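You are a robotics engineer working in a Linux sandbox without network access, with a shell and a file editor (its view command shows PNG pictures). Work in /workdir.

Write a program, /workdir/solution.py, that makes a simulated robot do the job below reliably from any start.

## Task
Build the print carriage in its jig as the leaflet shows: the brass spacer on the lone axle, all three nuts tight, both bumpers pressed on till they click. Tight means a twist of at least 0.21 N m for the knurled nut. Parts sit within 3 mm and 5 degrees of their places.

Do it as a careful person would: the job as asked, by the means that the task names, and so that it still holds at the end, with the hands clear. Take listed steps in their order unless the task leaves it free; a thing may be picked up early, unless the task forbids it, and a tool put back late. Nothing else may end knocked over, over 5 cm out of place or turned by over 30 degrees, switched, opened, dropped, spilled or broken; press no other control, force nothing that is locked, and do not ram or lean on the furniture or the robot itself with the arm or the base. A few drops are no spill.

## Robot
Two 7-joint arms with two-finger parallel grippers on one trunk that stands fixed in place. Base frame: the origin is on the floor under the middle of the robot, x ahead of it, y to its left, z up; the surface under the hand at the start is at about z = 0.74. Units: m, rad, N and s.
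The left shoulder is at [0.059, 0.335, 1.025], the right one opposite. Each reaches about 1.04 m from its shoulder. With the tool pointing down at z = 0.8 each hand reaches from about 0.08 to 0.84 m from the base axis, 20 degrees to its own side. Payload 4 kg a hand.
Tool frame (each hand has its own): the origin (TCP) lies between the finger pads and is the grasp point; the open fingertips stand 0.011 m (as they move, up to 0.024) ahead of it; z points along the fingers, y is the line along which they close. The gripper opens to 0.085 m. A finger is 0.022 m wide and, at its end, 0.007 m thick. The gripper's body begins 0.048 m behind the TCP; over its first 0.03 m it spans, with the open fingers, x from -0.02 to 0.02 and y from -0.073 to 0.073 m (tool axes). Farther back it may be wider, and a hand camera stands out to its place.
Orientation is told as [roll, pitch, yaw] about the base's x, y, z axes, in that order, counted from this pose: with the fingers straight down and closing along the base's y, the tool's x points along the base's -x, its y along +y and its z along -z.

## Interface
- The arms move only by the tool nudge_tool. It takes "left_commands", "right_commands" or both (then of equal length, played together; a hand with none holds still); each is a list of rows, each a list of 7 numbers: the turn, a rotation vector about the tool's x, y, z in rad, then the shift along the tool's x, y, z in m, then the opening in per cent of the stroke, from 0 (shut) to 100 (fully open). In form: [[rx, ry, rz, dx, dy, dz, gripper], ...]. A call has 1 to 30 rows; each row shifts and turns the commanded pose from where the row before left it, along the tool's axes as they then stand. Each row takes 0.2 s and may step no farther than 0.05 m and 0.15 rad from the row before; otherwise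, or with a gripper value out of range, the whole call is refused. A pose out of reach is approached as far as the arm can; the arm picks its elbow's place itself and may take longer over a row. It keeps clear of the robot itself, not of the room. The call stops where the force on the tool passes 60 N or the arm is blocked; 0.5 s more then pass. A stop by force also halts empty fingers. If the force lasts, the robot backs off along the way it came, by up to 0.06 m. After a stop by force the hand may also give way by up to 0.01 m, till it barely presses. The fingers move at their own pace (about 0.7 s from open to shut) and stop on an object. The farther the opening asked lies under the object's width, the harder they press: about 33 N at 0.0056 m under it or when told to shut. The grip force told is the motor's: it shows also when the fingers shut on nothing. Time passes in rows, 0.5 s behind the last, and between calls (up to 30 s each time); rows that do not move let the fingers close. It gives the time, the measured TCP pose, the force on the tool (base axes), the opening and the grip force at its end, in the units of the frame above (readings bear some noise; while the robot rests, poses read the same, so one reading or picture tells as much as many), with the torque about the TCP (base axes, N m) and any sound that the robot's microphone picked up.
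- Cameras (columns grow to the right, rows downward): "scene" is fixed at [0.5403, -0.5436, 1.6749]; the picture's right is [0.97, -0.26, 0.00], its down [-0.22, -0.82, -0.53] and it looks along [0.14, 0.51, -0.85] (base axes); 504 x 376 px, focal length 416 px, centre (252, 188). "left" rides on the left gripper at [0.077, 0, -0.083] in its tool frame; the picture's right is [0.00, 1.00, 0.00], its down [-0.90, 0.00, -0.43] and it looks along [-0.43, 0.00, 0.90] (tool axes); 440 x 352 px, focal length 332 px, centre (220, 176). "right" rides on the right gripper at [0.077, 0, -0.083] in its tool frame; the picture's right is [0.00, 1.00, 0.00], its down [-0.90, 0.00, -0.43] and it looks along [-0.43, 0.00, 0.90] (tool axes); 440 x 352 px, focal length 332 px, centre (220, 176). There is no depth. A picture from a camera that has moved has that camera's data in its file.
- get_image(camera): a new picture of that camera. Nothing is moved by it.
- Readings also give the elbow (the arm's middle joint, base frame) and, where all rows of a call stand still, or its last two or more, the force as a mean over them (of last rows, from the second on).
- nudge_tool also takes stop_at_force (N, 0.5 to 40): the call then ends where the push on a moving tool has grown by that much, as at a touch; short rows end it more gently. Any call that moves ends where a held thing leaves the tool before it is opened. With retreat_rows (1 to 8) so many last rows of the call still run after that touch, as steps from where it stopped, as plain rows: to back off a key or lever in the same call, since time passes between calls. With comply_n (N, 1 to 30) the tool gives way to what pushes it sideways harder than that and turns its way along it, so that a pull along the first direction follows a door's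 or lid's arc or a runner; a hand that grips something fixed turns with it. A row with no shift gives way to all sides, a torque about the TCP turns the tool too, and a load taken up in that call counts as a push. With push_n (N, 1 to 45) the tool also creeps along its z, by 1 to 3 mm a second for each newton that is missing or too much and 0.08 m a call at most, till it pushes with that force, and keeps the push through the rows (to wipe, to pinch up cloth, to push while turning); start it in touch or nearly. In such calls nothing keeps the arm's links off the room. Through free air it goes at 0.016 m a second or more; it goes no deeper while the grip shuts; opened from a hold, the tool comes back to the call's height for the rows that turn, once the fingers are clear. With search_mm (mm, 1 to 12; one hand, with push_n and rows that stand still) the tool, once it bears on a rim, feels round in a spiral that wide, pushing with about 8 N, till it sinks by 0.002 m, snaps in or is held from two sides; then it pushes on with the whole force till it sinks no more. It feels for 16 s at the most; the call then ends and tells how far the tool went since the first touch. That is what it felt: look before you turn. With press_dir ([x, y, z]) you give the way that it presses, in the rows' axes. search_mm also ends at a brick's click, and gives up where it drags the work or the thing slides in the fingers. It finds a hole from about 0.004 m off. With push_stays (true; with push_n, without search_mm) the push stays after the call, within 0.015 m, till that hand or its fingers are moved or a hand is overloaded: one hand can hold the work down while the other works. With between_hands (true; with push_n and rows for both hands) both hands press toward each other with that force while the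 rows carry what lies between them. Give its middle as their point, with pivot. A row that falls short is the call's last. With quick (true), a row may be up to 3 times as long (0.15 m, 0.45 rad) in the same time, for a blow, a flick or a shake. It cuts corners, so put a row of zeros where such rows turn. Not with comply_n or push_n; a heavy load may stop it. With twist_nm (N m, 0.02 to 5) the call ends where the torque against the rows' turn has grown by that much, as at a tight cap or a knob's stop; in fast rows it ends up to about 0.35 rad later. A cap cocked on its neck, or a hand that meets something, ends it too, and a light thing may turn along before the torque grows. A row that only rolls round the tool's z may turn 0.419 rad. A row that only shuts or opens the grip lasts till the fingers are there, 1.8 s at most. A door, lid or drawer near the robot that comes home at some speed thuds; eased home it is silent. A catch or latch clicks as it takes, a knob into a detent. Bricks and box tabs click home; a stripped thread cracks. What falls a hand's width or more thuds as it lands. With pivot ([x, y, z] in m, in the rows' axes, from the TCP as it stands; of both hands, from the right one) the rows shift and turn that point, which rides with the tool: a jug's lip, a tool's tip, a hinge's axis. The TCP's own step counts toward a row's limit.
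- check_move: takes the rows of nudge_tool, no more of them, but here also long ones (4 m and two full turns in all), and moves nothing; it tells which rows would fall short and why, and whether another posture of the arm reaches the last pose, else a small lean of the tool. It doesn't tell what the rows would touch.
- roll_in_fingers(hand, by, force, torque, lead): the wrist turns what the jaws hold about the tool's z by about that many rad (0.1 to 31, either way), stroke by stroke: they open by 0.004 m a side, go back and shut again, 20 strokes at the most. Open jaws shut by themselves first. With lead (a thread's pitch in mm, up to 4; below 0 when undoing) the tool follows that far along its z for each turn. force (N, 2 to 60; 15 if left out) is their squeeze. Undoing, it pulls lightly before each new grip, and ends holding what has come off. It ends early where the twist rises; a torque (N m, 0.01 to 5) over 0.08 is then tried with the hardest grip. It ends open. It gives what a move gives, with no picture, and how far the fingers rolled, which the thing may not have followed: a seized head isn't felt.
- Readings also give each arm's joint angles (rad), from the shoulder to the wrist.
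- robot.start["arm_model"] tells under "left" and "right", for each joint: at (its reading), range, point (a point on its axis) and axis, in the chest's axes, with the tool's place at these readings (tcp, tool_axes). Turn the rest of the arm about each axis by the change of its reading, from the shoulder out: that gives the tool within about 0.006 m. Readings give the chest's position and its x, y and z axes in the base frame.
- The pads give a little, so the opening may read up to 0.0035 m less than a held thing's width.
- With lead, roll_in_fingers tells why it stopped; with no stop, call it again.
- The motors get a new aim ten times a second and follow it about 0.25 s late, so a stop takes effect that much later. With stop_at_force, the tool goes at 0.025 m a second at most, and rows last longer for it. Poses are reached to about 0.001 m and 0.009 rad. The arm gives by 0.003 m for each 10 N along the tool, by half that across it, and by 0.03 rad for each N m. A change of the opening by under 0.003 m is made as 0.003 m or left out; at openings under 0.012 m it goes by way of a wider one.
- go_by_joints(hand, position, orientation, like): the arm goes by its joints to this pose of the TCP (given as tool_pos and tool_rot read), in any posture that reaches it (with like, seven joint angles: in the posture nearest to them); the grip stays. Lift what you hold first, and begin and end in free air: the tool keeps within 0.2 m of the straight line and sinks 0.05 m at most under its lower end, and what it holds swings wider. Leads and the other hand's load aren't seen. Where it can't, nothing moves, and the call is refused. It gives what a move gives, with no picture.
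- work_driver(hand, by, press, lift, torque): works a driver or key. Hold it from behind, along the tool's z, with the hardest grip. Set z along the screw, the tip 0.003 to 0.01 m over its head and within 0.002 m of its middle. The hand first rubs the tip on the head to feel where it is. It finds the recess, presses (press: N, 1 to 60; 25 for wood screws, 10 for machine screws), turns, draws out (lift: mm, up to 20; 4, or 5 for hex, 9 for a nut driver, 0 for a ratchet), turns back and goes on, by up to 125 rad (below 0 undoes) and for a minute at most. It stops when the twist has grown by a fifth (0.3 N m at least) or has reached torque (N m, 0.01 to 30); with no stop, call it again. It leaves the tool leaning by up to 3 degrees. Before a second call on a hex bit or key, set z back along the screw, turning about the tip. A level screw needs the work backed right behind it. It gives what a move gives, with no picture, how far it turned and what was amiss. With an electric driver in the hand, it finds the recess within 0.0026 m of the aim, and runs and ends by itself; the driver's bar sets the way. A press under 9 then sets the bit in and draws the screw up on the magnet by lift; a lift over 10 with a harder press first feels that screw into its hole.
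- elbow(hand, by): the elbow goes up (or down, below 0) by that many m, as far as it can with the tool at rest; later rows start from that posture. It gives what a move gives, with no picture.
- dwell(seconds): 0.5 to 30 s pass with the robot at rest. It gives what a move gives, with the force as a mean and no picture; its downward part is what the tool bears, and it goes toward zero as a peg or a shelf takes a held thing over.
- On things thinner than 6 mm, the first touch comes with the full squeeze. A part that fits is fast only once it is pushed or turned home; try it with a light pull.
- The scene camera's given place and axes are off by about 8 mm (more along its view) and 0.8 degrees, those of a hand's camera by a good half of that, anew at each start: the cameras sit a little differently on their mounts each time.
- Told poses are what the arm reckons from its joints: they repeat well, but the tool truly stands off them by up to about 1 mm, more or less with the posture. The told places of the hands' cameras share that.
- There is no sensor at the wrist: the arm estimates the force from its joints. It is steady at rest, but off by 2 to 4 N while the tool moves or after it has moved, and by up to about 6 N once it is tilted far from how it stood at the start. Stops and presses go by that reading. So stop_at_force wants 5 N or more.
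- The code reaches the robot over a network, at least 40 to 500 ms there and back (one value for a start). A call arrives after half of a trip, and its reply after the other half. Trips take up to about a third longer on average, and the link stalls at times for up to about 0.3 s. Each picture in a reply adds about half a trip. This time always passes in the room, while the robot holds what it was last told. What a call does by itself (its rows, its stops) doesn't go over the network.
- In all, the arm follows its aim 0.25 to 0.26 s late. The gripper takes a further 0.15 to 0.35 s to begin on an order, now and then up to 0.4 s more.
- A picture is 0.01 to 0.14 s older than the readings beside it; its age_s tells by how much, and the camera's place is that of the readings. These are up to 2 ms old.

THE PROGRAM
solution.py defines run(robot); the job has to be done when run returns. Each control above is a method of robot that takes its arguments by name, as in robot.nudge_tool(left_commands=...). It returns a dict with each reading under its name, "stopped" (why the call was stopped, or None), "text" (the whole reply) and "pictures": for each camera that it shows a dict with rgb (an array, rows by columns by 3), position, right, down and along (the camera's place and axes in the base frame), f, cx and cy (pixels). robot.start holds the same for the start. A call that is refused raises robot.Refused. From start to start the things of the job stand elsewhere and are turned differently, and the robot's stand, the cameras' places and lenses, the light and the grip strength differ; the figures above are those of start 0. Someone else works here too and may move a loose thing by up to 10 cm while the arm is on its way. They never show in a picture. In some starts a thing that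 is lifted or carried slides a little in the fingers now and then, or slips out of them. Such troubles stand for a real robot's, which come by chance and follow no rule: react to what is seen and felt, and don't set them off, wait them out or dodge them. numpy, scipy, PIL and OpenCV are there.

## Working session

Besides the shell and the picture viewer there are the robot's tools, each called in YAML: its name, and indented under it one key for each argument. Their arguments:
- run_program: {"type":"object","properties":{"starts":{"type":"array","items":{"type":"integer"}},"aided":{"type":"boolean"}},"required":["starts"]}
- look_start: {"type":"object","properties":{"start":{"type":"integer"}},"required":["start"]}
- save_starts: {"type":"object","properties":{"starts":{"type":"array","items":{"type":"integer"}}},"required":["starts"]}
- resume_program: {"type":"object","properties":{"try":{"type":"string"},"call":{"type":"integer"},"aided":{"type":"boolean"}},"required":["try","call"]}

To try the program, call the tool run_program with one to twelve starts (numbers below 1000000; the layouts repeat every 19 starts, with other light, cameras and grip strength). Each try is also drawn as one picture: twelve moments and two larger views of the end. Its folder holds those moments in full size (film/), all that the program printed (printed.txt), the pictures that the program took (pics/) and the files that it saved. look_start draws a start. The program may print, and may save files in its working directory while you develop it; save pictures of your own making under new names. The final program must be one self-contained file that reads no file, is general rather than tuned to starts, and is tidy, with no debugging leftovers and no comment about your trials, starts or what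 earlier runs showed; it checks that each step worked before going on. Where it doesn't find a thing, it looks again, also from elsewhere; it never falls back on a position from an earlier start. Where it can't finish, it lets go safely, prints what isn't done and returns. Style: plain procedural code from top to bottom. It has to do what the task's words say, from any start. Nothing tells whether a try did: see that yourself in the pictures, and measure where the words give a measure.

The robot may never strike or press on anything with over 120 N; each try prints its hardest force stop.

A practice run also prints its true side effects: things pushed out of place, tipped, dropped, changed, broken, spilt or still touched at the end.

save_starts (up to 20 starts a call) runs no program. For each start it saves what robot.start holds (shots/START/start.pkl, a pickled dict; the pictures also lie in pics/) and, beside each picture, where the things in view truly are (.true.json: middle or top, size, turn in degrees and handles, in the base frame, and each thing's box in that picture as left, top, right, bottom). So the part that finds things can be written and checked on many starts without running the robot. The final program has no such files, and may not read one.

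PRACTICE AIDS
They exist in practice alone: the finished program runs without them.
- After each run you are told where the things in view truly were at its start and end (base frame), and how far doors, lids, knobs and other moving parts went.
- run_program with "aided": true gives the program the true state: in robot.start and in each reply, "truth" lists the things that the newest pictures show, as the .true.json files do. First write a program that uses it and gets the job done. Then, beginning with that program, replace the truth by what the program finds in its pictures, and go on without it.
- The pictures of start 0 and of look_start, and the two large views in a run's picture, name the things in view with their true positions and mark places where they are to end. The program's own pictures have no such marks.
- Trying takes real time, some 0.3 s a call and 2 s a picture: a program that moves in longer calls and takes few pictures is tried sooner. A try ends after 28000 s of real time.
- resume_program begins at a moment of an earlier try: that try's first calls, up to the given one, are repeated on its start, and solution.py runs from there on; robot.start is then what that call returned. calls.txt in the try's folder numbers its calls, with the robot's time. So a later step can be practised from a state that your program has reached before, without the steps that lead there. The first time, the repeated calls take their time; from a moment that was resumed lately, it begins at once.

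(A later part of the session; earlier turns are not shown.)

run_program:
  starts: [108,109,110,111,112,113,114,115,116,117,118,123]
  aided: false

```text
start 108: the program ran to its end; ended at 1171 s after 412 calls; force stops 0; side effects: none; picture: runs/025_start108/film.png
truly, at the start (base frame, m): round wheel spacer middle [0.726, 0.13, 0.746], turned -77.0 degrees; guide wheel middle [0.409, 0.398, 0.747], turned -44.0 degrees; round wheel spacer middle [0.512, 0.306, 0.746], turned 30.0 degrees; guide wheel middle [0.708, 0.242, 0.747], turned 97.0 degrees; hex wheel spacer middle [0.567, 0.353, 0.746], turned -108.0 degrees; guide wheel middle [0.68, 0.412, 0.747], turned 87.0 degrees; wheel yoke middle [0.429, -0.011, 0.745], turned 1.0 degrees; knurled nut middle [0.616, -0.389, 0.749], turned -38.0 degrees; knurled nut middle [0.523, -0.259, 0.749], turned -82.0 degrees; knurled nut middle [0.606, -0.12, 0.749], turned 22.0 degrees; end bumper middle [0.475, -0.198, 0.75], turned -8.0 degrees; end bumper middle [0.585, -0.183, 0.75], turned 0.0 degrees; carriage plate middle [0.59, 0.08, 0.783], turned -90.0 degrees
truly, at the end (base frame, m): guide wheel middle [0.554, 0.08, 0.783], turned 156.0 degrees; guide wheel middle [0.624, 0.022, 0.783], turned 79.0 degrees; guide wheel middle [0.625, 0.138, 0.783], turned 54.0 degrees; wheel yoke middle [0.589, 0.079, 0.8], turned -90.0 degrees; knurled nut middle [0.624, 0.022, 0.814], turned -1.0 degrees; knurled nut middle [0.554, 0.08, 0.814], turned -75.0 degrees; knurled nut middle [0.624, 0.138, 0.814], turned 30.0 degrees; end bumper middle [0.554, 0.002, 0.774], turned 5.0 degrees; end bumper middle [0.554, 0.158, 0.774], turned 17.0 degrees; carriage plate middle [0.59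, 0.08, 0.783], turned -90.0 degrees; leaflet middle [0.888, 0.03, 0.873], turned -95.0 degrees
1171 The carriage is built.

start 109: the program ran to its end; ended at 1181 s after 432 calls; force stops 0; side effects: none; picture: runs/025_start109/film.png
truly, at the start (base frame, m): round wheel spacer middle [0.713, 0.472, 0.746], turned 103.0 degrees; guide wheel middle [0.547, 0.382, 0.747], turned 49.0 degrees; round wheel spacer middle [0.489, 0.272, 0.746], turned -87.0 degrees; guide wheel middle [0.768, 0.268, 0.747], turned 4.0 degrees; hex wheel spacer middle [0.505, 0.206, 0.746], turned 105.0 degrees; guide wheel middle [0.62, 0.272, 0.747], turned 97.0 degrees; wheel yoke middle [0.73, -0.292, 0.745], turned 46.0 degrees; knurled nut middle [0.485, -0.066, 0.749], turned 178.0 degrees; knurled nut middle [0.779, 0.073, 0.749], turned 51.0 degrees; knurled nut middle [0.576, -0.163, 0.749], turned 18.0 degrees; end bumper middle [0.448, -0.227, 0.75], turned -168.0 degrees; end bumper middle [0.497, 0.11, 0.75], turned 107.0 degrees; carriage plate middle [0.64, 0.08, 0.783], turned -90.0 degrees
truly, at the end (base frame, m): guide wheel middle [0.674, 0.022, 0.783], turned 19.0 degrees; guide wheel middle [0.604, 0.08, 0.783], turned -12.0 degrees; guide wheel middle [0.673, 0.139, 0.783], turned 67.0 degrees; wheel yoke middle [0.639, 0.08, 0.8], turned -90.0 degrees; knurled nut middle [0.604, 0.08, 0.814], turned 178.0 degrees; knurled nut middle [0.674, 0.138, 0.814], turned 32.0 degrees; knurled nut middle [0.674, 0.022, 0.814], turned 14.0 degrees; end bumper middle [0.604, 0.002, 0.774], turned 13.0 degrees; end bumper middle [0.604, 0.158, 0.774], turned 112.0 degrees; carriage plate middle [0.64, 0.08, 0.783], turned -90.0 degrees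; leaflet middle [0.999, 0.071, 0.873], turned -90.0 degrees
1180 The carriage is built.

start 110: the program ran to its end; ended at 1389 s after 547 calls; force stops 0; side effects: none; picture: runs/025_start110/film.png
truly, at the start (base frame, m): round wheel spacer middle [0.482, 0.336, 0.746], turned -150.0 degrees; guide wheel middle [0.681, 0.39, 0.747], turned 129.0 degrees; round wheel spacer middle [0.499, 0.182, 0.746], turned -160.0 degrees; guide wheel middle [0.498, 0.067, 0.747], turned 179.0 degrees; hex wheel spacer middle [0.662, 0.211, 0.746], turned 9.0 degrees; guide wheel middle [0.625, 0.293, 0.747], turned -47.0 degrees; wheel yoke middle [0.712, -0.2, 0.745], turned -11.0 degrees; knurled nut middle [0.551, -0.106, 0.749], turned 111.0 degrees; knurled nut middle [0.461, 0.125, 0.749], turned -97.0 degrees; knurled nut middle [0.612, -0.382, 0.749], turned 110.0 degrees; end bumper middle [0.565, -0.296, 0.75], turned 176.0 degrees; end bumper middle [0.542, -0.23, 0.75], turned 51.0 degrees; carriage plate middle [0.64, 0.03, 0.783], turned -90.0 degrees
truly, at the end (base frame, m): guide wheel middle [0.674, -0.028, 0.783], turned 99.0 degrees; guide wheel middle [0.605, 0.03, 0.783], turned -166.0 degrees; guide wheel middle [0.674, 0.088, 0.783], turned -65.0 degrees; wheel yoke middle [0.638, 0.031, 0.8], turned -90.0 degrees; knurled nut middle [0.674, -0.028, 0.814], turned -157.0 degrees; knurled nut middle [0.604, 0.03, 0.814], turned 110.0 degrees; knurled nut middle [0.674, 0.088, 0.814], turned -145.0 degrees; end bumper middle [0.604, 0.108, 0.774], turned -150.0 degrees; end bumper middle [0.604, -0.048, 0.774], turned 67.0 degrees; carriage plate middle [0.64, 0.03, 0.783], turned -90.0 degrees; leaflet middle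 [0.966, 0.044, 0.873], turned -96.0 degrees
318 the bumper is not squarely in the fingers.
592 the nut does not run down its thread.
1389 The carriage is built.

start 111: the program ran to its end; ended at 1867 s after 824 calls; force stops 0; side effects: none; picture: runs/025_start111/film.png
truly, at the start (base frame, m): round wheel spacer middle [0.626, 0.158, 0.746], turned 153.0 degrees; guide wheel middle [0.321, 0.094, 0.747], turned 113.0 degrees; round wheel spacer middle [0.357, 0.326, 0.746], turned -38.0 degrees; guide wheel middle [0.466, 0.555, 0.747], turned 158.0 degrees; hex wheel spacer middle [0.458, 0.396, 0.746], turned -179.0 degrees; guide wheel middle [0.528, 0.373, 0.747], turned -56.0 degrees; wheel yoke middle [0.528, -0.264, 0.745], turned 2.0 degrees; knurled nut middle [0.62, 0.229, 0.749], turned -130.0 degrees; knurled nut middle [0.404, -0.051, 0.749], turned 39.0 degrees; knurled nut middle [0.601, -0.067, 0.749], turned -52.0 degrees; end bumper middle [0.298, -0.03, 0.75], turned -152.0 degrees; end bumper middle [0.663, -0.148, 0.75], turned 179.0 degrees; carriage plate middle [0.49, 0.13, 0.783], turned -90.0 degrees; leaflet middle [0.808, 0.219, 0.873], turned -101.0 degrees
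truly, at the end (base frame, m): guide wheel middle [0.524, 0.072, 0.783], turned 66.0 degrees; guide wheel middle [0.454, 0.131, 0.783], turned 111.0 degrees; guide wheel middle [0.525, 0.188, 0.783], turned -85.0 degrees; wheel yoke middle [0.488, 0.13, 0.8], turned -90.0 degrees; knurled nut middle [0.524, 0.072, 0.814], turned -157.0 degrees; knurled nut middle [0.524, 0.188, 0.814], turned -55.0 degrees; end bumper middle [0.454, 0.208, 0.774], turned 43.0 degrees; end bumper middle [0.454, 0.052, 0.774], turned -166.0 degrees; carriage plate middle [0.49, 0.13, 0.783], turned -90.0 degrees; leaflet middle [0.808, 0.219, 0.873], turned -101.0 degrees
155 the round spacer is not between the fingers.
423 the right hand was stopped on its way: stopped in row 3 (right hand): the held thing left the tool; the comman
1067 the nut does not run down its thread.
1866 Not done: nuts

start 112: the program ran to its end; ended at 1136 s after 429 calls; force stops 0; side effects: none; picture: runs/025_start112/film.png
truly, at the start (base frame, m): round wheel spacer middle [0.38, 0.394, 0.746], turned 178.0 degrees; guide wheel middle [0.646, 0.237, 0.747], turned -152.0 degrees; round wheel spacer middle [0.36, 0.105, 0.746], turned -80.0 degrees; guide wheel middle [0.495, 0.382, 0.747], turned 37.0 degrees; hex wheel spacer middle [0.471, 0.445, 0.746], turned 32.0 degrees; guide wheel middle [0.318, 0.236, 0.747], turned 120.0 degrees; wheel yoke middle [0.458, -0.151, 0.745], turned 71.0 degrees; knurled nut middle [0.312, 0.039, 0.749], turned 95.0 degrees; knurled nut middle [0.31, -0.067, 0.749], turned 6.0 degrees; knurled nut middle [0.329, -0.255, 0.749], turned 104.0 degrees; end bumper middle [0.672, 0.137, 0.75], turned 22.0 degrees; end bumper middle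 [0.345, -0.178, 0.75], turned 150.0 degrees; carriage plate middle [0.49, 0.13, 0.783], turned -90.0 degrees; leaflet middle [0.848, 0.174, 0.873], turned -98.0 degrees
truly, at the end (base frame, m): guide wheel middle [0.524, 0.187, 0.783], turned -168.0 degrees; guide wheel middle [0.524, 0.071, 0.783], turned 8.0 degrees; guide wheel middle [0.455, 0.129, 0.783], turned -30.0 degrees; wheel yoke middle [0.489, 0.129, 0.8], turned -90.0 degrees; knurled nut middle [0.454, 0.13, 0.814], turned -59.0 degrees; knurled nut middle [0.524, 0.187, 0.814], turned 173.0 degrees; knurled nut middle [0.524, 0.071, 0.814], turned 139.0 degrees; end bumper middle [0.454, 0.208, 0.774], turned 21.0 degrees; end bumper middle [0.454, 0.052, 0.774], turned 164.0 degrees; carriage plate middle [0.49, 0.13, 0.783], turned -90.0 degrees; leaflet middle [0.848, 0.174, 0.873], turned -98.0 degrees
98 the brass spacer is not between the fingers.
1136 The carriage is built.

start 113: the program ran to its end; ended at 1088 s after 429 calls; force stops 0; side effects: none; picture: runs/025_start113/film.png
truly, at the start (base frame, m): round wheel spacer middle [0.516, 0.377, 0.746], turned -136.0 degrees; guide wheel middle [0.455, 0.259, 0.747], turned 143.0 degrees; round wheel spacer middle [0.614, 0.208, 0.746], turned 149.0 degrees; guide wheel middle [0.424, 0.114, 0.747], turned -152.0 degrees; hex wheel spacer middle [0.458, 0.474, 0.746], turned -101.0 degrees; guide wheel middle [0.722, 0.247, 0.747], turned -27.0 degrees; wheel yoke middle [0.51, -0.205, 0.745], turned 80.0 degrees; knurled nut middle [0.392, -0.086, 0.749], turned -155.0 degrees; knurled nut middle [0.747, -0.209, 0.749], turned -82.0 degrees; knurled nut middle [0.411, -0.204, 0.749], turned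 171.0 degrees; end bumper middle [0.614, -0.181, 0.75], turned -7.0 degrees; end bumper middle [0.665, -0.239, 0.75], turned -159.0 degrees; carriage plate middle [0.59, 0.03, 0.783], turned -90.0 degrees
truly, at the end (base frame, m): guide wheel middle [0.624, 0.088, 0.783], turned 125.0 degrees; guide wheel middle [0.624, -0.028, 0.783], turned 149.0 degrees; guide wheel middle [0.553, 0.03, 0.783], turned -57.0 degrees; wheel yoke middle [0.587, 0.03, 0.8], turned -90.0 degrees; knurled nut middle [0.554, 0.03, 0.814], turned 11.0 degrees; knurled nut middle [0.624, -0.028, 0.814], turned -82.0 degrees; knurled nut middle [0.624, 0.088, 0.814], turned -41.0 degrees; end bumper middle [0.554, 0.108, 0.774], turned 24.0 degrees; end bumper middle [0.554, -0.048, 0.774], turned -144.0 degrees; carriage plate middle [0.59, 0.03, 0.783], turned -90.0 degrees; leaflet middle [0.907, 0.089, 0.873], turned -94.0 degrees
77 the brass spacer is not between the fingers.
1088 The carriage is built.

start 114: the program ran to its end; ended at 1297 s after 440 calls; force stops 0; side effects: none; picture: runs/025_start114/film.png
truly, at the start (base frame, m): round wheel spacer middle [0.598, 0.277, 0.746], turned -155.0 degrees; guide wheel middle [0.748, 0.269, 0.747], turned 178.0 degrees; round wheel spacer middle [0.483, 0.271, 0.746], turned -159.0 degrees; guide wheel middle [0.475, 0.174, 0.747], turned -142.0 degrees; hex wheel spacer middle [0.624, 0.396, 0.746], turned -141.0 degrees; guide wheel middle [0.739, 0.147, 0.747], turned 34.0 degrees; wheel yoke middle [0.615, -0.295, 0.745], turned 50.0 degrees; knurled nut middle [0.766, -0.017, 0.749], turned 80.0 degrees; knurled nut middle [0.533, 0.017, 0.749], turned -54.0 degrees; knurled nut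 middle [0.876, -0.289, 0.749], turned 56.0 degrees; end bumper middle [0.456, -0.119, 0.75], turned -20.0 degrees; end bumper middle [0.506, -0.061, 0.75], turned -159.0 degrees; carriage plate middle [0.64, -0.02, 0.783], turned -90.0 degrees
truly, at the end (base frame, m): guide wheel middle [0.604, -0.021, 0.783], turned 148.0 degrees; guide wheel middle [0.674, -0.079, 0.783], turned -97.0 degrees; guide wheel middle [0.674, 0.037, 0.783], turned 19.0 degrees; wheel yoke middle [0.638, -0.021, 0.8], turned -90.0 degrees; knurled nut middle [0.604, -0.021, 0.814], turned 66.0 degrees; knurled nut middle [0.674, 0.038, 0.814], turned -62.0 degrees; knurled nut middle [0.674, -0.078, 0.814], turned 63.0 degrees; end bumper middle [0.604, 0.057, 0.774], turned 146.0 degrees; end bumper middle [0.604, -0.099, 0.774], turned -174.0 degrees; carriage plate middle [0.64, -0.021, 0.783], turned -90.0 degrees; leaflet middle [0.961, 0.029, 0.873], turned -80.0 degrees
1296 The carriage is built.

start 115: the program ran to its end; ended at 1215 s after 438 calls; force stops 0; side effects: none; picture: runs/025_start115/film.png
truly, at the start (base frame, m): round wheel spacer middle [0.505, 0.421, 0.746], turned 8.0 degrees; guide wheel middle [0.519, 0.28, 0.747], turned 102.0 degrees; round wheel spacer middle [0.588, 0.335, 0.746], turned -96.0 degrees; guide wheel middle [0.422, 0.098, 0.747], turned -135.0 degrees; hex wheel spacer middle [0.448, 0.284, 0.746], turned -48.0 degrees; guide wheel middle [0.726, 0.135, 0.747], turned 175.0 degrees; wheel yoke middle [0.775, -0.21, 0.745], turned 108.0 degrees; knurled nut middle [0.467, -0.061, 0.749], turned -41.0 degrees; knurled nut middle [0.415, -0.2, 0.749], turned 38.0 degrees; knurled nut middle [0.717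, -0.038, 0.749], turned -78.0 degrees; end bumper middle [0.723, 0.034, 0.75], turned 166.0 degrees; end bumper middle [0.448, -0.368, 0.75], turned -86.0 degrees; carriage plate middle [0.59, 0.08, 0.783], turned -90.0 degrees
truly, at the end (base frame, m): guide wheel middle [0.624, 0.022, 0.783], turned 87.0 degrees; guide wheel middle [0.554, 0.08, 0.783], turned 179.0 degrees; guide wheel middle [0.624, 0.139, 0.783], turned 116.0 degrees; wheel yoke middle [0.588, 0.08, 0.8], turned -90.0 degrees; knurled nut middle [0.624, 0.138, 0.814], turned -32.0 degrees; knurled nut middle [0.624, 0.022, 0.814], turned -157.0 degrees; knurled nut middle [0.554, 0.08, 0.814], turned -69.0 degrees; end bumper middle [0.554, 0.158, 0.774], turned 166.0 degrees; end bumper middle [0.554, 0.002, 0.774], turned -40.0 degrees; carriage plate middle [0.59, 0.08, 0.783], turned -90.0 degrees; leaflet middle [0.928, 0.132, 0.873], turned -73.0 degrees
248 the wheel is not between the fingers.
1215 The carriage is built.

start 116: the program ran to its end; ended at 1146 s after 409 calls; force stops 0; side effects: none; picture: runs/025_start116/film.png
truly, at the start (base frame, m): round wheel spacer middle [0.293, 0.2, 0.746], turned -144.0 degrees; guide wheel middle [0.618, 0.315, 0.747], turned 17.0 degrees; round wheel spacer middle [0.403, 0.347, 0.746], turned -66.0 degrees; guide wheel middle [0.32, 0.068, 0.747], turned -80.0 degrees; hex wheel spacer middle [0.369, 0.297, 0.746], turned 107.0 degrees; guide wheel middle [0.461, 0.253, 0.747], turned 140.0 degrees; wheel yoke middle [0.61, -0.16, 0.745], turned 75.0 degrees; knurled nut middle [0.64, -0.018, 0.749], turned 102.0 degrees; knurled nut middle [0.307, -0.01, 0.749], turned -16.0 degrees; knurled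 nut middle [0.343, -0.184, 0.749], turned -27.0 degrees; end bumper middle [0.407, -0.28, 0.75], turned -56.0 degrees; end bumper middle [0.375, -0.132, 0.75], turned 0.0 degrees; carriage plate middle [0.49, 0.08, 0.783], turned -90.0 degrees; leaflet middle [0.837, 0.058, 0.873], turned -86.0 degrees
truly, at the end (base frame, m): guide wheel middle [0.454, 0.081, 0.783], turned -14.0 degrees; guide wheel middle [0.523, 0.022, 0.783], turned -137.0 degrees; guide wheel middle [0.525, 0.138, 0.783], turned 52.0 degrees; wheel yoke middle [0.487, 0.08, 0.8], turned -91.0 degrees; knurled nut middle [0.524, 0.138, 0.814], turned 95.0 degrees; knurled nut middle [0.454, 0.08, 0.814], turned 170.0 degrees; knurled nut middle [0.524, 0.022, 0.814], turned -33.0 degrees; end bumper middle [0.454, 0.002, 0.774], turned -27.0 degrees; end bumper middle [0.454, 0.158, 0.774], turned 14.0 degrees; carriage plate middle [0.49, 0.08, 0.783], turned -90.0 degrees; leaflet middle [0.837, 0.058, 0.873], turned -86.0 degrees
1145 The carriage is built.

start 117: the program ran to its end; ended at 1229 s after 425 calls; force stops 0; side effects: none; picture: runs/025_start117/film.png
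truly, at the start (base frame, m): round wheel spacer middle [0.697, 0.044, 0.746], turned -98.0 degrees; guide wheel middle [0.41, 0.172, 0.747], turned 115.0 degrees; round wheel spacer middle [0.643, 0.21, 0.746], turned -23.0 degrees; guide wheel middle [0.534, 0.31, 0.747], turned 26.0 degrees; hex wheel spacer middle [0.494, 0.236, 0.746], turned -177.0 degrees; guide wheel middle [0.696, 0.126, 0.747], turned 125.0 degrees; wheel yoke middle [0.67, -0.362, 0.745], turned 94.0 degrees; knurled nut middle [0.439, -0.096, 0.749], turned 110.0 degrees; knurled nut middle [0.474, -0.234, 0.749], turned -61.0 degrees; knurled nut middle [0.52, -0.377, 0.749], turned -70.0 degrees; end bumper middle [0.54, -0.191, 0.75], turned -102.0 degrees; end bumper middle [0.736, -0.045, 0.75], turned -88.0 degrees; carriage plate middle [0.59, -0.02, 0.783], turned -90.0 degrees
truly, at the end (base frame, m): guide wheel middle [0.554, -0.02, 0.783], turned -59.0 degrees; guide wheel middle [0.624, -0.078, 0.783], turned -9.0 degrees; guide wheel middle [0.624, 0.038, 0.783], turned 114.0 degrees; wheel yoke middle [0.589, -0.02, 0.8], turned -90.0 degrees; knurled nut middle [0.554, -0.02, 0.814], turned 107.0 degrees; knurled nut middle [0.624, 0.038, 0.814], turned -42.0 degrees; knurled nut middle [0.624, -0.078, 0.814], turned -33.0 degrees; end bumper middle [0.554, 0.058, 0.774], turned -12.0 degrees; end bumper middle [0.554, -0.098, 0.774], turned -88.0 degrees; carriage plate middle [0.59, -0.02, 0.783], turned -90.0 degrees; leaflet middle [0.921, -0.022, 0.873], turned -100.0 degrees
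505 the nut is not between the fingers.
1228 The carriage is built.

start 118: the program ran to its end; ended at 1237 s after 433 calls; force stops 0; side effects: none; picture: runs/025_start118/film.png
truly, at the start (base frame, m): round wheel spacer middle [0.696, 0.181, 0.746], turned -76.0 degrees; guide wheel middle [0.65, 0.302, 0.747], turned 7.0 degrees; round wheel spacer middle [0.421, 0.053, 0.746], turned 140.0 degrees; guide wheel middle [0.633, 0.175, 0.747], turned 74.0 degrees; hex wheel spacer middle [0.503, 0.246, 0.746], turned 62.0 degrees; guide wheel middle [0.522, 0.16, 0.747], turned 157.0 degrees; wheel yoke middle [0.686, -0.295, 0.745], turned 38.0 degrees; knurled nut middle [0.743, -0.035, 0.749], turned 121.0 degrees; knurled nut middle [0.404, -0.428, 0.749], turned -19.0 degrees; knurled nut middle [0.545, -0.439, 0.749], turned 19.0 degrees; end bumper middle [0.431, -0.038, 0.75], turned -92.0 degrees; end bumper middle [0.763, -0.101, 0.75], turned -90.0 degrees; carriage plate middle [0.59, -0.02, 0.783], turned -90.0 degrees
truly, at the end (base frame, m): guide wheel middle [0.625, 0.038, 0.783], turned -18.0 degrees; guide wheel middle [0.554, -0.02, 0.783], turned 55.0 degrees; guide wheel middle [0.624, -0.078, 0.783], turned 77.0 degrees; wheel yoke middle [0.588, -0.02, 0.8], turned -90.0 degrees; knurled nut middle [0.624, 0.038, 0.814], turned 124.0 degrees; knurled nut middle [0.624, -0.078, 0.814], turned 122.0 degrees; knurled nut middle [0.554, -0.02, 0.814], turned 48.0 degrees; end bumper middle [0.555, 0.058, 0.774], turned -62.0 degrees; end bumper middle [0.554, -0.098, 0.774], turned -90.0 degrees; carriage plate middle [0.59, -0.02, 0.783], turned -90.0 degrees; leaflet middle [0.954, 0.004, 0.873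], turned -96.0 degrees
1236 Not done: nuts

start 123: the program ran to its end; ended at 6155 s after 2976 calls; force stops 0; side effects: none; picture: runs/025_start123/film.png
truly, at the start (base frame, m): round wheel spacer middle [0.762, 0.27, 0.746], turned 168.0 degrees; guide wheel middle [0.835, 0.182, 0.747], turned 25.0 degrees; round wheel spacer middle [0.668, 0.237, 0.746], turned -84.0 degrees; guide wheel middle [0.581, 0.322, 0.747], turned 132.0 degrees; hex wheel spacer middle [0.56, 0.036, 0.746], turned 106.0 degrees; guide wheel middle [0.545, 0.225, 0.747], turned -102.0 degrees; wheel yoke middle [0.815, -0.2, 0.745], turned 93.0 degrees; knurled nut middle [0.576, -0.109, 0.749], turned 172.0 degrees; knurled nut middle [0.606, -0.158, 0.749], turned -79.0 degrees; knurled nut middle [0.529, -0.248, 0.749], turned -156.0 degrees; end bumper middle [0.543, 0.163, 0.75], turned -154.0 degrees; end bumper middle [0.5, -0.055, 0.75], turned -112.0 degrees; carriage plate middle [0.69, 0.03, 0.783], turned -90.0 degrees
truly, at the end (base frame, m): round wheel spacer middle [0.725, 0.088, 0.77], turned 153.0 degrees; guide wheel middle [0.835, 0.182, 0.747], turned 25.0 degrees; round wheel spacer middle [0.725, -0.028, 0.77], turned -129.0 degrees; guide wheel middle [0.581, 0.322, 0.747], turned 132.0 degrees; hex wheel spacer middle [0.655, 0.03, 0.77], turned 150.0 degrees; guide wheel middle [0.545, 0.225, 0.747], turned -102.0 degrees; wheel yoke middle [0.815, -0.2, 0.745], turned 93.0 degrees; knurled nut middle [0.576, -0.109, 0.749], turned 172.0 degrees; knurled nut middle [0.606, -0.158, 0.749], turned -79.0 degrees; knurled nut middle [0.529, -0.248, 0.749], turned -156.0 degrees; end bumper middle [0.543, 0.163, 0.75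], turned -154.0 degrees; end bumper middle [0.5, -0.055, 0.75], turned -112.0 degrees; carriage plate middle [0.69, 0.03, 0.783], turned -90.0 degrees; leaflet middle [1.039, 0.118, 0.873], turned -101.0 degrees
171 the round spacer is not between the fingers.
253 the round spacer is not seen on its seat.
932 the round spacer is not squarely in the fingers.
1390 the round spacer is not squarely in the fingers.
2693 the round spacer is not squarely in the fingers.
2776 the round spacer is not squarely in the fingers.
3261 the round spacer is not squarely in the fingers.
3456 the round spacer is not squarely in the fingers.
4502 the round spacer is not squarely in the fingers.
6155 Not done: round spacers, wheels, bumpers, yoke, nuts
```

```bash
cd /workdir
grep -v "  \. " runs/025_start123/log.txt | awk '$1>150 && $1<330' | cut -c1-220; echo ------; grep -v "  \. " runs/025_start118/log.txt | tail -8 | cut -c1-200; for s in 108 109 110 112 113 114 115 116 117; do echo $s $(tail -4 runs/025_start$s/log.txt | grep locate | awk '{print $NF}'); done
```

```text
 157.7 #88  locate round spacer d(mm) [-0.4, 0.5, 0.0, 0.5] 0.61
 157.7 #88  SEEN_SEATED  left round spacer (0.034,0.058,0) -> True [0.0s]
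 164.0 #91  PLAN_MOVE  round spacer ((0.034,-0.058,0)) -> {cost=4.22 part={kind=round spacer pose=[0.6686, 0.2352, 0.74, 0.0918] trust=1 tilt=None} hand=left grip={kind=round spacer lean=0 offset=[0.0, 0.0, 0.026] turn=0
 167.9 #94  CONFIRM -> {kind=round spacer pose=[0.6681, 0.237, 0.74, 0.0003] trust=0.9104 tilt=None} [0.4s]
 170.6 #96  locate round spacer d(mm) [2.0, -4.0, 0.0, 0.0] 0.00
 170.6 #96  PRINT Trying again: the round spacer is not between the fingers.
 180.5 #102 STRAYS   round spacer -> ([0.6738, 0.1377, 0.752],[0.7178, 0.1377, 0.752],[0.6218, 0.1197, 0.752],[0.9418, 0.1347, 0.752]) [0.1s]
 187.2 #106 SEARCH  round spacer 1 -> None [0.6s]
 187.2 #106 PLAN_MOVE  round spacer ((0.034,-0.058,0)) -> {cost=4.308 part={kind=round spacer pose=[0.7412, 0.2093, 0.74, -0.0001] trust=0.9701 tilt=None} hand=left grip={kind=round spacer lean=0 offset=[0.0, 0.0, 0.026]
 191.5 #109 CONFIRM -> {kind=round spacer pose=[0.7405, 0.2092, 0.74, -0.0002] trust=0.8955 tilt=None} [0.4s]
 194.4 #111 locate round spacer d(mm) [-0.2, 0.2, 0.0, 0.1] 0.76
 199.5 #114 RESTING_POSE  left right -> [0.5104, 0.11, 0.7658, 0.0, -0.0, 0.5063] [0.0s]
 214.8 #122 PLAN_MOVE  round spacer ((0.034,-0.058,0)) -> {cost=1.771 part={kind=round spacer pose=[0.5105, 0.1101, 0.74, -0.0173] trust=0.5 tilt=None} hand=right grip={kind=round spacer lean=0.06 offset=[-0.0005, 0.0, 0
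 219.8 #125 CONFIRM -> {kind=round spacer pose=[0.5114, 0.1086, 0.74, -0.0179] trust=0.8939 tilt=None} [0.3s]
 222.5 #127 locate round spacer d(mm) [-0.4, 0.1, 0.0, -0.8] 0.79
 234.6 #134 BRING_OVER  right [0.7244, -0.029, 0.7896, 0.0, -0.06, 6.284] 0.051 -> None [0.0s]
 248.1 #140 locate round spacer d(mm) [0.1, -0.2, 0.0, 1.1] 0.69
 253.2 #144 locate round spacer d(mm) [0.7, 0.2, 0.0, 1.6] 0.61
 253.2 #144 SEEN_SEATED  right round spacer (0.034,-0.058,0) -> False [0.1s]
 253.2 #144 PRINT Trying again: the round spacer is not seen on its seat.
 264.7 #150 STRAYS   round spacer -> ([0.7157, -0.019, 0.789],[0.6904, -0.115, 0.752],[0.7694, -0.11, 0.752],[0.6614, -0.119, 0.752],[0.7934, -0.12, 0.752],[0.7194, -0.154, 0.752],[0.8454, -0.089, 0.752],[0.8974, -0.038,
 273.9 #156   fit 1 [ 0.742  -0.0295  0.8393] tilt 90 trust 0.05 []
 273.9 #156 EXAMINE  right round spacer [0.7157, -0.019, 0.789] -> None [1.1s]
 293.5 #167   fit 2 [ 0.6642 -0.1226  0.7605] tilt 169 trust 0.19 []
 293.5 #167 EXAMINE  right round spacer [0.6904, -0.115, 0.752] -> None [1.1s]
 314.4 #179   fit 3 [ 0.8036 -0.1266  0.7511] tilt 91 trust 0.14 []
 314.4 #179 EXAMINE  right round spacer [0.7694, -0.11, 0.752] -> None [1.0s]
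------
1009.1 #384 locate nut d(mm) [-0.2, 0.4, 0.0, -0.8] 0.93
1021.3 #391 BRING_OVER  left [0.6239, 0.0373, 0.8343, 0.0, -0.0, 6.2821] 0.01 -> None [0.1s]
1228.2 #429 locate nut d(mm) [-0.4, 0.4, 0.0, -0.5] 0.96
1228.2 #429 SEEN_SEATED  left nut (0.034,0.058,0.041) -> True [0.0s]
1236.1 #433 locate nut d(mm) [0.1, 0.5, 0.0, -0.7] 0.89
1236.1 #433 locate nut d(mm) [-0.1, 0.5, 0.0, -1.4] 0.98
1236.1 #433 locate nut d(mm) [0.0, 0.0, 0.0, 0.0] 0.00
1236.1 #433 PRINT Not done: nuts
108 1.00 0.89 0.98
109 0.98 0.95 0.98
110 0.98 0.87 0.98
112 1.00 0.86 0.98
113 0.98 0.98 0.87
114 0.98 0.91 1.00
115 0.82 0.96 0.98
116 1.00 0.96 0.88
117 0.98 1.00 0.85
```

```bash
cd /workdir && awk '$1>880 && $1<1130' runs/025_start111/log.txt | cut -c1-260
```

```text
 883.8 #377   . roll_ l 0 {'by': 3.5, 'torque': 0.38} [0.5248, 0.1887, 0.8355] [0.0, 0.002, 0.347] F [-2.0, -0.1, 0.0] w 0.0416 [0.351, 0.379, 1.3248] [0.11, -0.45, -0.02] fingers rolled: 3.491 strokes: 2
 884.6 #378   . nudge l 1  [0.5248, 0.1887, 0.8355] [0.0, 0.002, 0.347] F [-2.0, -0.4, -0.1] w 0.0416
 890.6 #379   . nudge l 27  [0.5243, 0.1878, 0.8357] [0.007, -0.002, -2.424] F [0.2, 0.3, -0.2] w 0.0416
 900.7 #380   . roll_ l 0 {'by': 3.5, 'torque': 0.38} [0.5246, 0.1884, 0.8351] [-0.002, -0.002, 0.356] F [0.1, 0.5, -1.3] w 0.0419 [0.3501, 0.3791, 1.325] [-0.17, -0.1, -0.05] fingers rolled: 3.491 strokes: 2
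 902.0 #381   . nudge l 1  [0.5246, 0.1883, 0.8351] [-0.002, -0.002, 0.356] F [0.1, 0.6, -1.3] w 0.0389
 908.1 #382   . nudge l 27  [0.5232, 0.1876, 0.8347] [0.0, -0.005, -2.429] F [-0.3, 0.6, -0.8] w 0.0389
 925.1 #383   . roll_ l 0 {'by': 3.5, 'torque': 0.38} [0.5242, 0.1886, 0.8342] [0.005, 0.002, 1.887] F [0.2, 0.4, -0.3] w 0.0416 [0.325, 0.3143, 1.351] [0.0, 0.0, 0.0] fingers rolled: 2.862 strokes: 3 stopped: the twist at the wrist rose to the torque asked fo
 926.5 #384   . nudge l 1  [0.5242, 0.1886, 0.8342] [0.005, 0.002, 1.887] F [0.2, 0.3, -0.4] w 0.0535
 928.0 #385   . nudge l 4  [0.5241, 0.1884, 0.8662] [0.005, 0.002, 1.887] F [-0.3, -1.0, -0.7] w 0.0535
 931.4 #386   . nudge l 14  [0.5246, 0.1873, 0.8857] [0.002, 0.0, 0.103] F [-0.1, -0.6, -2.3] w 0.0851
 931.4 #387 locate nut d(mm) [-0.5, 0.2, 0.0, 0.3] 0.94
 931.4 #387 SEEN_SEATED  left nut (0.034,0.058,0.041) -> True [0.1s]
 934.1 #388   . nudge l 9  [0.3797, 0.4497, 1.0012] [-0.002, 0.002, 0.962] F [0.3, -0.8, -1.9] w 0.0851
 935.7 #389   . go_by l 0  [0.38, 0.45, 1.0004] [-0.002, 0.002, 0.96] F [-0.4, 0.8, -0.4] w 0.0851
 935.7 #389 PLAN_MOVE  nut ((-0.036,0,0.041)) -> {cost=0.7894 part={kind=nut pose=[0.4041, -0.0529, 0.74, -0.318] trust=0.8868 tilt=None} hand=left grip={kind=nut lean=0 offset=[0.0, 0.0, 0.0287] turn=0.5236 symmetry=24 span=0.028 slack=0.008 cost=0} seat=(-0.
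 937.0 #390   . nudge l 1  [0.3801, 0.45, 1.0003] [-0.002, 0.002, 0.96] F [-0.5, 0.8, -0.5] w 0.0851
 940.5 #391   . nudge l 13  [0.4037, -0.0532, 0.8484] [0.0, 0.005, -0.321] F [-0.8, -0.5, -0.8] w 0.0851
 940.5 #392 CONFIRM -> {kind=nut pose=[0.4036, -0.0518, 0.74, 0.4917] trust=1 tilt=None} [0.4s]
 943.1 #393   . nudge l 7  [0.4039, -0.0514, 0.8048] [-0.005, 0.004, 0.496] F [-0.6, -0.7, -0.6] w 0.0446
 944.2 #394   . nudge l 2  [0.4038, -0.0512, 0.7905] [-0.004, 0.004, 0.494] F [0.6, 1.0, 0.7] w 0.0446
 944.2 #395 locate nut d(mm) [-0.2, -0.3, -0.0, 36.9] 0.91
 945.5 #396   . nudge l 2  [0.4031, -0.0516, 0.7908] [-0.005, 0.004, 0.494] F [0.9, 0.5, 0.4] w 0.0446
 947.5 #397   . nudge l 7 {'stop_at_force': 7} [0.4031, -0.0517, 0.7685] [-0.005, 0.004, 0.494] F [-0.4, -1.0, 0.6] w 0.0446
 949.4 #398   . nudge l 1  [0.4033, -0.052, 0.7685] [0.003, 0.004, 0.493] F [0.2, -1.1, -0.4] w 0.0277
 950.7 #399   . nudge l 3  [0.4034, -0.0517, 0.8046] [0.003, 0.004, 0.493] F [-1.6, -1.3, -0.8] w 0.0277
 952.9 #400   . nudge l 8  [0.4547, 0.1303, 0.8554] [0.003, 0.004, -0.002] F [1.2, -1.1, 0.7] w 0.0277
 954.3 #401   . nudge l 4  [0.4547, 0.1299, 0.8469] [0.003, 0.004, -0.002] F [0.2, -0.6, 0.9] w 0.0277
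 955.4 #402   . nudge l 2  [0.4548, 0.1299, 0.8471] [0.003, 0.004, -0.002] F [0.1, -0.6, 1.3] w 0.0277
 955.4 #402 BRING_OVER  left [0.4543, 0.1298, 0.8335, 0.0, -0.0, 6.2805] 0.01 -> None [0.0s]
 956.9 #403   . nudge l 8 {'stop_at_force': 7} [0.4541, 0.1303, 0.8433] [0.003, 0.002, -0.002] F [1.3, -1.1, -1.7] w 0.0271 stopped in row 4 (left hand): the force on the tool changed by as much as was asked; the commanded pose now lies on the row's line, as f
 958.1 #404   . nudge l 1  [0.4548, 0.1297, 0.843] [0.003, 0.004, -0.002] F [0.8, -0.5, -0.8] w 0.0403
 964.4 #405   . nudge l 28  [0.4538, 0.1302, 0.8431] [-0.003, -0.002, -2.604] F [1.4, -1.0, -0.9] w 0.0403 heard: thud
 967.1 #406   . roll_ l 0 {'by': 3.5, 'torque': 0.38} [0.4538, 0.1302, 0.8431] [-0.003, -0.002, -2.604] F [1.4, -1.2, -0.9] w 0.0 [0.241, 0.1859, 1.376] [0.07, 0.1, -0.13] fingers rolled: 0.0 strokes: 0 stopped: the jaws are shut, and hold nothing
 968.5 #407   . nudge l 1  [0.4538, 0.1302, 0.8431] [-0.003, -0.002, -2.604] F [1.4, -1.1, -1.0] w 0.0399
 969.6 #408   . nudge l 2  [0.4538, 0.1302, 0.8431] [-0.003, -0.002, -2.604] F [1.4, -1.0, -0.9] w 0.0399
 972.3 #409   . roll_ l 0 {'by': 3.5, 'torque': 0.38} [0.4538, 0.1302, 0.8431] [-0.003, -0.002, -2.604] F [1.5, -0.9, -0.8] w 0.0 [0.241, 0.1859, 1.376] [0.02, 0.12, -0.11] fingers rolled: 0.0 strokes: 0 stopped: the jaws are shut, and hold nothing
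 973.7 #410   . nudge l 1  [0.4538, 0.1302, 0.8431] [-0.003, -0.002, -2.604] F [1.4, -0.8, -0.8] w 0.0399
 974.8 #411   . nudge l 2  [0.4551, 0.1297, 0.8433] [-0.003, -0.002, -2.604] F [1.3, -0.4, -0.8] w 0.0399
 977.5 #412   . roll_ l 0 {'by': 3.5, 'torque': 0.38} [0.455, 0.1296, 0.8433] [-0.004, 0.007, -2.604] F [0.5, 0.1, -1.4] w 0.0 [0.2401, 0.1841, 1.376] [-0.04, -0.04, -0.11] fingers rolled: 0.0 strokes: 0 stopped: the jaws are shut, and hold nothing
 978.9 #413   . nudge l 1  [0.455, 0.1296, 0.8433] [-0.004, 0.007, -2.604] F [0.5, 0.2, -1.3] w 0.0399
 980.0 #414   . nudge l 2  [0.4541, 0.1311, 0.8431] [-0.004, -0.002, -2.604] F [0.0, -0.2, 0.5] w 0.0399
 982.7 #415   . roll_ l 0 {'by': 3.5, 'torque': 0.38} [0.454, 0.131, 0.8431] [-0.004, -0.002, -2.596] F [0.5, -0.2, 0.8] w 0.0 [0.2412, 0.1858, 1.376] [0.01, 0.06, -0.05] fingers rolled: 0.0 strokes: 0 stopped: the jaws are shut, and hold nothing
 984.1 #416   . nudge l 1  [0.454, 0.131, 0.8431] [-0.004, -0.002, -2.596] F [0.4, -0.4, 0.6] w 0.0399
 985.1 #417   . nudge l 2  [0.4542, 0.1296, 0.8433] [-0.003, -0.002, -2.604] F [0.1, -0.1, 0.5] w 0.0399
 987.9 #418   . roll_ l 0 {'by': 3.5, 'torque': 0.38} [0.4542, 0.1297, 0.8433] [-0.003, -0.002, -2.604] F [0.3, -0.1, 0.5] w 0.0 [0.2412, 0.1858, 1.376] [-0.04, 0.04, -0.05] fingers rolled: 0.0 strokes: 0 stopped: the jaws are shut, and hold nothing
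 989.3 #419   . nudge l 1  [0.4542, 0.1297, 0.8432] [-0.003, -0.002, -2.604] F [0.0, -0.1, 0.6] w 0.0399
 990.3 #420   . nudge l 2  [0.4539, 0.1305, 0.8433] [-0.003, -0.002, -2.604] F [0.1, -0.7, 0.9] w 0.0399
 993.1 #421   . roll_ l 0 {'by': 3.5, 'torque': 0.38} [0.4539, 0.1305, 0.8433] [-0.003, -0.002, -2.604] F [0.1, -0.5, 0.8] w 0.0 [0.2412, 0.1858, 1.376] [0.07, 0.09, -0.03] fingers rolled: 0.0 strokes: 0 stopped: the jaws are shut, and hold nothing
 994.5 #422   . nudge l 1  [0.4539, 0.1305, 0.8433] [-0.003, -0.002, -2.604] F [-0.1, -0.4, 0.9] w 0.0399
 995.5 #423   . nudge l 2  [0.4539, 0.1305, 0.8433] [-0.003, -0.002, -2.604] F [0.2, -0.5, 1.0] w 0.0399
 998.3 #424   . roll_ l 0 {'by': 3.5, 'torque': 0.38} [0.4539, 0.1305, 0.8433] [-0.003, -0.002, -2.604] F [0.0, -0.5, 0.9] w 0.0 [0.2412, 0.1858, 1.376] [0.06, 0.07, -0.05] fingers rolled: 0.0 strokes: 0 stopped: the jaws are shut, and hold nothing
 999.7 #425   . nudge l 1  [0.4539, 0.1305, 0.8433] [-0.003, -0.002, -2.604] F [0.1, -0.5, 0.8] w 0.0399
1000.7 #426   . nudge l 2  [0.4539, 0.1305, 0.8433] [-0.003, -0.002, -2.604] F [0.1, -0.4, 1.0] w 0.0399
1003.5 #427   . roll_ l 0 {'by': 3.5, 'torque': 0.38} [0.4544, 0.13, 0.8432] [-0.003, 0.007, -2.604] F [-0.7, -0.4, -0.4] w 0.0 [0.2401, 0.185, 1.376] [0.07, -0.07, -0.05] fingers rolled: 0.0 strokes: 0 stopped: the jaws are shut, and hold nothing
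1004.9 #428   . nudge l 1  [0.4545, 0.13, 0.8432] [-0.003, 0.007, -2.604] F [-0.6, -0.5, -0.4] w 0.0399
1005.9 #429   . nudge l 2  [0.4538, 0.1309, 0.8434] [-0.003, -0.002, -2.595] F [0.0, -0.7, -0.4] w 0.0399
1008.7 #430   . roll_ l 0 {'by': 3.5, 'torque': 0.38} [0.4538, 0.1308, 0.8434] [-0.003, -0.002, -2.595] F [0.2, -0.8, -0.4] w 0.0 [0.2411, 0.186, 1.376] [0.08, 0.08, -0.09] fingers rolled: 0.0 strokes: 0 stopped: the jaws are shut, and hold nothing
1010.1 #431   . nudge l 1  [0.4538, 0.1308, 0.8434] [-0.003, -0.002, -2.595] F [0.1, -0.6, -0.2] w 0.0399
1011.1 #432   . nudge l 2  [0.4543, 0.1301, 0.8433] [-0.003, -0.002, -2.604] F [0.4, -0.5, -0.9] w 0.0399
1013.9 #433   . roll_ l 0 {'by': 3.5, 'torque': 0.38} [0.4543, 0.1302, 0.8433] [-0.003, -0.002, -2.604] F [0.5, -0.6, -1.0] w 0.0 [0.2411, 0.186, 1.376] [0.06, 0.1, -0.17] fingers rolled: 0.0 strokes: 0 stopped: the jaws are shut, and hold nothing
1015.3 #434   . nudge l 1  [0.4543, 0.1301, 0.8433] [-0.003, -0.002, -2.604] F [0.5, -0.5, -0.9] w 0.0399
1016.3 #435   . nudge l 2  [0.4543, 0.1302, 0.8433] [-0.003, -0.002, -2.604] F [0.6, -0.6, -1.0] w 0.0399
1019.1 #436   . roll_ l 0 {'by': 3.5, 'torque': 0.38} [0.4543, 0.1301, 0.8433] [-0.003, -0.002, -2.604] F [0.5, -0.3, -0.9] w 0.0 [0.2411, 0.186, 1.376] [0.03, 0.12, -0.16] fingers rolled: 0.0 strokes: 0 stopped: the jaws are shut, and hold nothing
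1020.5 #437   . nudge l 1  [0.4543, 0.1302, 0.8433] [-0.003, -0.002, -2.604] F [0.6, -0.4, -1.0] w 0.0399
1021.5 #438   . nudge l 2  [0.4543, 0.1301, 0.8433] [-0.003, -0.002, -2.604] F [0.7, -0.6, -1.0] w 0.0399
1024.3 #439   . roll_ l 0 {'by': 3.5, 'torque': 0.38} [0.4543, 0.1302, 0.8433] [-0.003, -0.002, -2.604] F [0.4, -0.4, -1.0] w 0.0 [0.2411, 0.186, 1.376] [0.03, 0.1, -0.16] fingers rolled: 0.0 strokes: 0 stopped: the jaws are shut, and hold nothing
1025.7 #440   . nudge l 1  [0.4543, 0.1302, 0.8433] [-0.003, -0.002, -2.604] F [0.4, -0.5, -1.0] w 0.0399
1026.7 #441   . nudge l 2  [0.454, 0.131, 0.8433] [-0.003, -0.002, -2.604] F [0.6, -0.9, -0.3] w 0.0399
1029.5 #442   . roll_ l 0 {'by': 3.5, 'torque': 0.38} [0.4539, 0.1306, 0.8433] [-0.004, 0.007, -2.604] F [1.0, -1.3, -1.1] w 0.0 [0.2391, 0.185, 1.3767] [0.17, 0.11, -0.15] fingers rolled: 0.0 strokes: 0 stopped: the jaws are shut, and hold nothing
1030.9 #443   . nudge l 1  [0.4539, 0.1306, 0.8433] [-0.004, 0.007, -2.604] F [0.9, -1.3, -1.4] w 0.0399
1031.9 #444   . nudge l 2  [0.454, 0.1307, 0.8433] [-0.003, -0.002, -2.596] F [0.3, 0.3, -0.3] w 0.0399
1034.7 #445   . roll_ l 0 {'by': 3.5, 'torque': 0.38} [0.454, 0.1307, 0.8433] [-0.003, -0.002, -2.596] F [0.3, 0.4, -0.1] w 0.0 [0.2411, 0.1859, 1.3762] [-0.05, 0.02, -0.15] fingers rolled: 0.0 strokes: 0 stopped: the jaws are shut, and hold nothing
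1036.3 #446   . nudge l 1  [0.4541, 0.1303, 0.8436] [-0.003, -0.002, -2.596] F [0.8, 0.1, -0.4] w 0.0399
1037.3 #447   . nudge l 2  [0.4541, 0.1303, 0.8436] [-0.003, -0.002, -2.604] F [0.7, 0.0, 0.5] w 0.0399
1040.1 #448   . roll_ l 0 {'by': 3.5, 'torque': 0.38} [0.4541, 0.1303, 0.8436] [-0.003, -0.002, -2.604] F [0.9, 0.1, 0.5] w 0.0 [0.2411, 0.1859, 1.3762] [-0.01, 0.13, -0.11] fingers rolled: 0.0 strokes: 0 stopped: the jaws are shut, and hold nothing
1041.5 #449   . nudge l 1  [0.4541, 0.1303, 0.8436] [-0.003, -0.002, -2.604] F [0.7, 0.0, 0.6] w 0.0399
1042.6 #450   . nudge l 2  [0.4541, 0.1303, 0.8436] [-0.003, -0.002, -2.604] F [0.7, -0.1, 0.7] w 0.0399
1045.3 #451   . roll_ l 0 {'by': 3.5, 'torque': 0.38} [0.4541, 0.1303, 0.8436] [-0.003, -0.002, -2.604] F [0.6, 0.2, 0.5] w 0.0 [0.2411, 0.1859, 1.3762] [0.0, 0.1, -0.11] fingers rolled: 0.0 strokes: 0 stopped: the jaws are shut, and hold nothing
1046.7 #452   . nudge l 1  [0.4541, 0.1303, 0.8436] [-0.003, -0.002, -2.604] F [0.6, -0.1, 0.4] w 0.0399
1047.8 #453   . nudge l 2  [0.4543, 0.1304, 0.8424] [-0.003, -0.002, -2.604] F [0.6, 0.6, 0.0] w 0.0399
1050.5 #454   . roll_ l 0 {'by': 3.5, 'torque': 0.38} [0.4543, 0.1304, 0.8425] [-0.003, -0.002, -2.604] F [0.8, 0.6, -0.2] w 0.0 [0.2419, 0.1861, 1.376] [-0.08, 0.12, -0.06] fingers rolled: 0.0 strokes: 0 stopped: the jaws are shut, and hold nothing
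1051.9 #455   . nudge l 1  [0.4543, 0.1304, 0.8425] [-0.003, -0.002, -2.604] F [0.8, 0.8, -0.1] w 0.0399
1053.0 #456   . nudge l 2  [0.4537, 0.1296, 0.8434] [-0.003, 0.007, -2.595] F [0.8, 0.2, 0.7] w 0.0399
1055.7 #457   . roll_ l 0 {'by': 3.5, 'torque': 0.38} [0.4536, 0.1295, 0.8435] [-0.003, 0.007, -2.595] F [0.8, 0.4, 0.7] w 0.0 [0.2392, 0.1839, 1.377] [-0.09, 0.1, -0.04] fingers rolled: 0.0 strokes: 0 stopped: the jaws are shut, and hold nothing
1057.2 #458   . nudge l 1  [0.4536, 0.1295, 0.8435] [-0.003, 0.007, -2.595] F [0.9, 0.4, 0.8] w 0.0399
1063.2 #459   . nudge l 27  [0.4544, 0.1306, 0.8441] [0.004, 0.007, 0.173] F [-0.5, 0.5, 0.1] w 0.0399
1065.9 #460   . roll_ l 0 {'by': -3.5, 'torque': 0.38} [0.4544, 0.1305, 0.844] [0.004, 0.007, 0.175] F [-0.5, 0.3, -0.2] w 0.0 [0.3169, 0.323, 1.358] [-0.07, -0.2, 0.17] fingers rolled: 0.0 strokes: 0 stopped: the jaws are shut, and hold nothing
1066.8 #461   . nudge l 1  [0.4545, 0.1305, 0.844] [0.004, 0.007, 0.175] F [-0.7, 0.6, 0.1] w 0.0
1066.8 #461 PRINT Trying again: the nut does not run down its thread.
1068.2 #462   . nudge l 1  [0.4545, 0.1305, 0.844] [0.004, 0.007, 0.175] F [-0.6, 0.4, 0.0] w 0.0119
1069.4 #463   . nudge l 3  [0.4543, 0.1303, 0.866] [0.004, 0.007, 0.175] F [-0.1, -0.1, -0.7] w 0.0119
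1071.9 #464   . nudge l 9  [0.3789, 0.4494, 1.0002] [-0.002, -0.002, 0.963] F [1.4, -0.6, -0.4] w 0.0119
1072.8 #465   . go_by l 0  [0.3798, 0.4497, 1.0001] [0.0, -0.002, 0.962] F [0.5, -0.4, 0.2] w 0.0119
1075.6 #466   . nudge l 10  [0.4544, 0.1299, 0.8895] [0.0, -0.096, -0.167] F [0.3, -0.5, -0.4] w 0.0851
1075.6 #467 STRAYS   nut -> () [0.1s]
1077.8 #468   . nudge l 4  [0.4544, 0.1304, 0.9902] [-0.002, -0.098, -0.166] F [1.2, -0.4, -1.2] w 0.0851
1077.8 #469 STRAYS   nut -> () [0.1s]
1079.8 #470   . nudge l 3  [0.4702, 0.1794, 0.923] [-0.002, -0.002, -0.052] F [1.0, -2.2, -0.2] w 0.0851
1079.8 #471 STRAYS   nut -> () [0.1s]
1085.6 #472   . nudge l 22  [0.4907, 0.129, 0.8885] [0.0, -0.003, 2.763] F [1.1, -0.4, -2.0] w 0.0851
1085.6 #473 STRAYS   nut -> () [0.1s]
1089.6 #474   . nudge l 12  [0.3154, 0.4983, 0.9794] [0.0, 0.009, 1.299] F [0.8, -1.0, -0.5] w 0.0851
1089.6 #475 STRAYS   nut -> ([0.244, 0.8594, 0.752]) [0.1s]
1089.6 #475 EXAMINE  left nut [0.244, 0.8594, 0.752] -> None [0.0s]
1092.5 #476   . nudge l 7  [0.4985, 0.3933, 0.9787] [0.002, -0.111, 0.595] F [-0.6, 1.0, -0.2] w 0.0851
1092.5 #477 STRAYS   nut -> () [0.1s]
1094.3 #478   . nudge l 3  [0.5238, 0.3315, 0.9793] [-0.002, -0.068, 0.391] F [2.0, -0.6, 0.1] w 0.0851
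1094.3 #479 STRAYS   nut -> ([0.5044, 0.236, 0.752]) [0.1s]
1097.8 #480   . nudge l 11  [0.5047, 0.2358, 0.8657] [-0.002, 0.002, 1.691] F [2.2, 0.6, 0.0] w 0.0851
1099.1 #481   . nudge l 3  [0.5047, 0.2354, 0.8399] [0.0, 0.002, 1.689] F [1.0, 0.2, 1.0] w 0.0851
1100.5 #483   . nudge l 3  [0.5049, 0.2358, 0.8651] [-0.002, 0.002, 1.689] F [0.9, 1.2, -1.1] w 0.0851
1102.5 #484   . nudge l 7  [0.5051, 0.2358, 0.8657] [0.002, 0.002, 2.489] F [0.0, -0.3, -1.1] w 0.0851
1103.8 #485   . nudge l 3  [0.5049, 0.2359, 0.84] [0.004, 0.002, 2.489] F [0.6, -0.1, -0.9] w 0.0851
1105.2 #487   . nudge l 3  [0.505, 0.2357, 0.8657] [0.002, 0.002, 2.487] F [0.5, -0.1, -0.5] w 0.0851
1109.5 #488   . nudge l 18  [0.5049, 0.2359, 0.8656] [-0.002, -0.005, -1.494] F [-0.4, -0.9, -1.1] w 0.0851
1110.7 #489   . nudge l 3  [0.5042, 0.2359, 0.8396] [0.003, 0.0, -1.494] F [-0.7, -0.4, -0.6] w 0.0851
1110.7 #490   fit 1 [0.5747 0.2325 0.7591] tilt 90 trust -0.00 []
1110.7 #490 EXAMINE  left nut [0.5044, 0.236, 0.752] -> None [1.6s]
1113.6 #491   . nudge l 3  [0.5049, 0.2362, 0.8655] [0.003, -0.002, -1.494] F [-0.9, 0.8, -0.2] w 0.0851
1120.3 #492   . nudge l 30  [0.5209, 0.0942, 0.9497] [0.002, -0.223, 0.829] F [-0.5, 0.8, -1.0] w 0.0851
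1122.7 #493   . nudge l 9  [0.5261, 0.0565, 0.9798] [0.002, -0.284, -0.232] F [0.9, -0.3, -0.8] w 0.0851
1122.7 #494 STRAYS   nut -> ([0.7416, -0.1756, 0.752]) [0.2s]
1126.1 #495   . nudge l 8  [0.6325, -0.0945, 0.8406] [0.002, 0.0, -0.339] F [-0.9, 0.3, -0.6] w 0.0851
```

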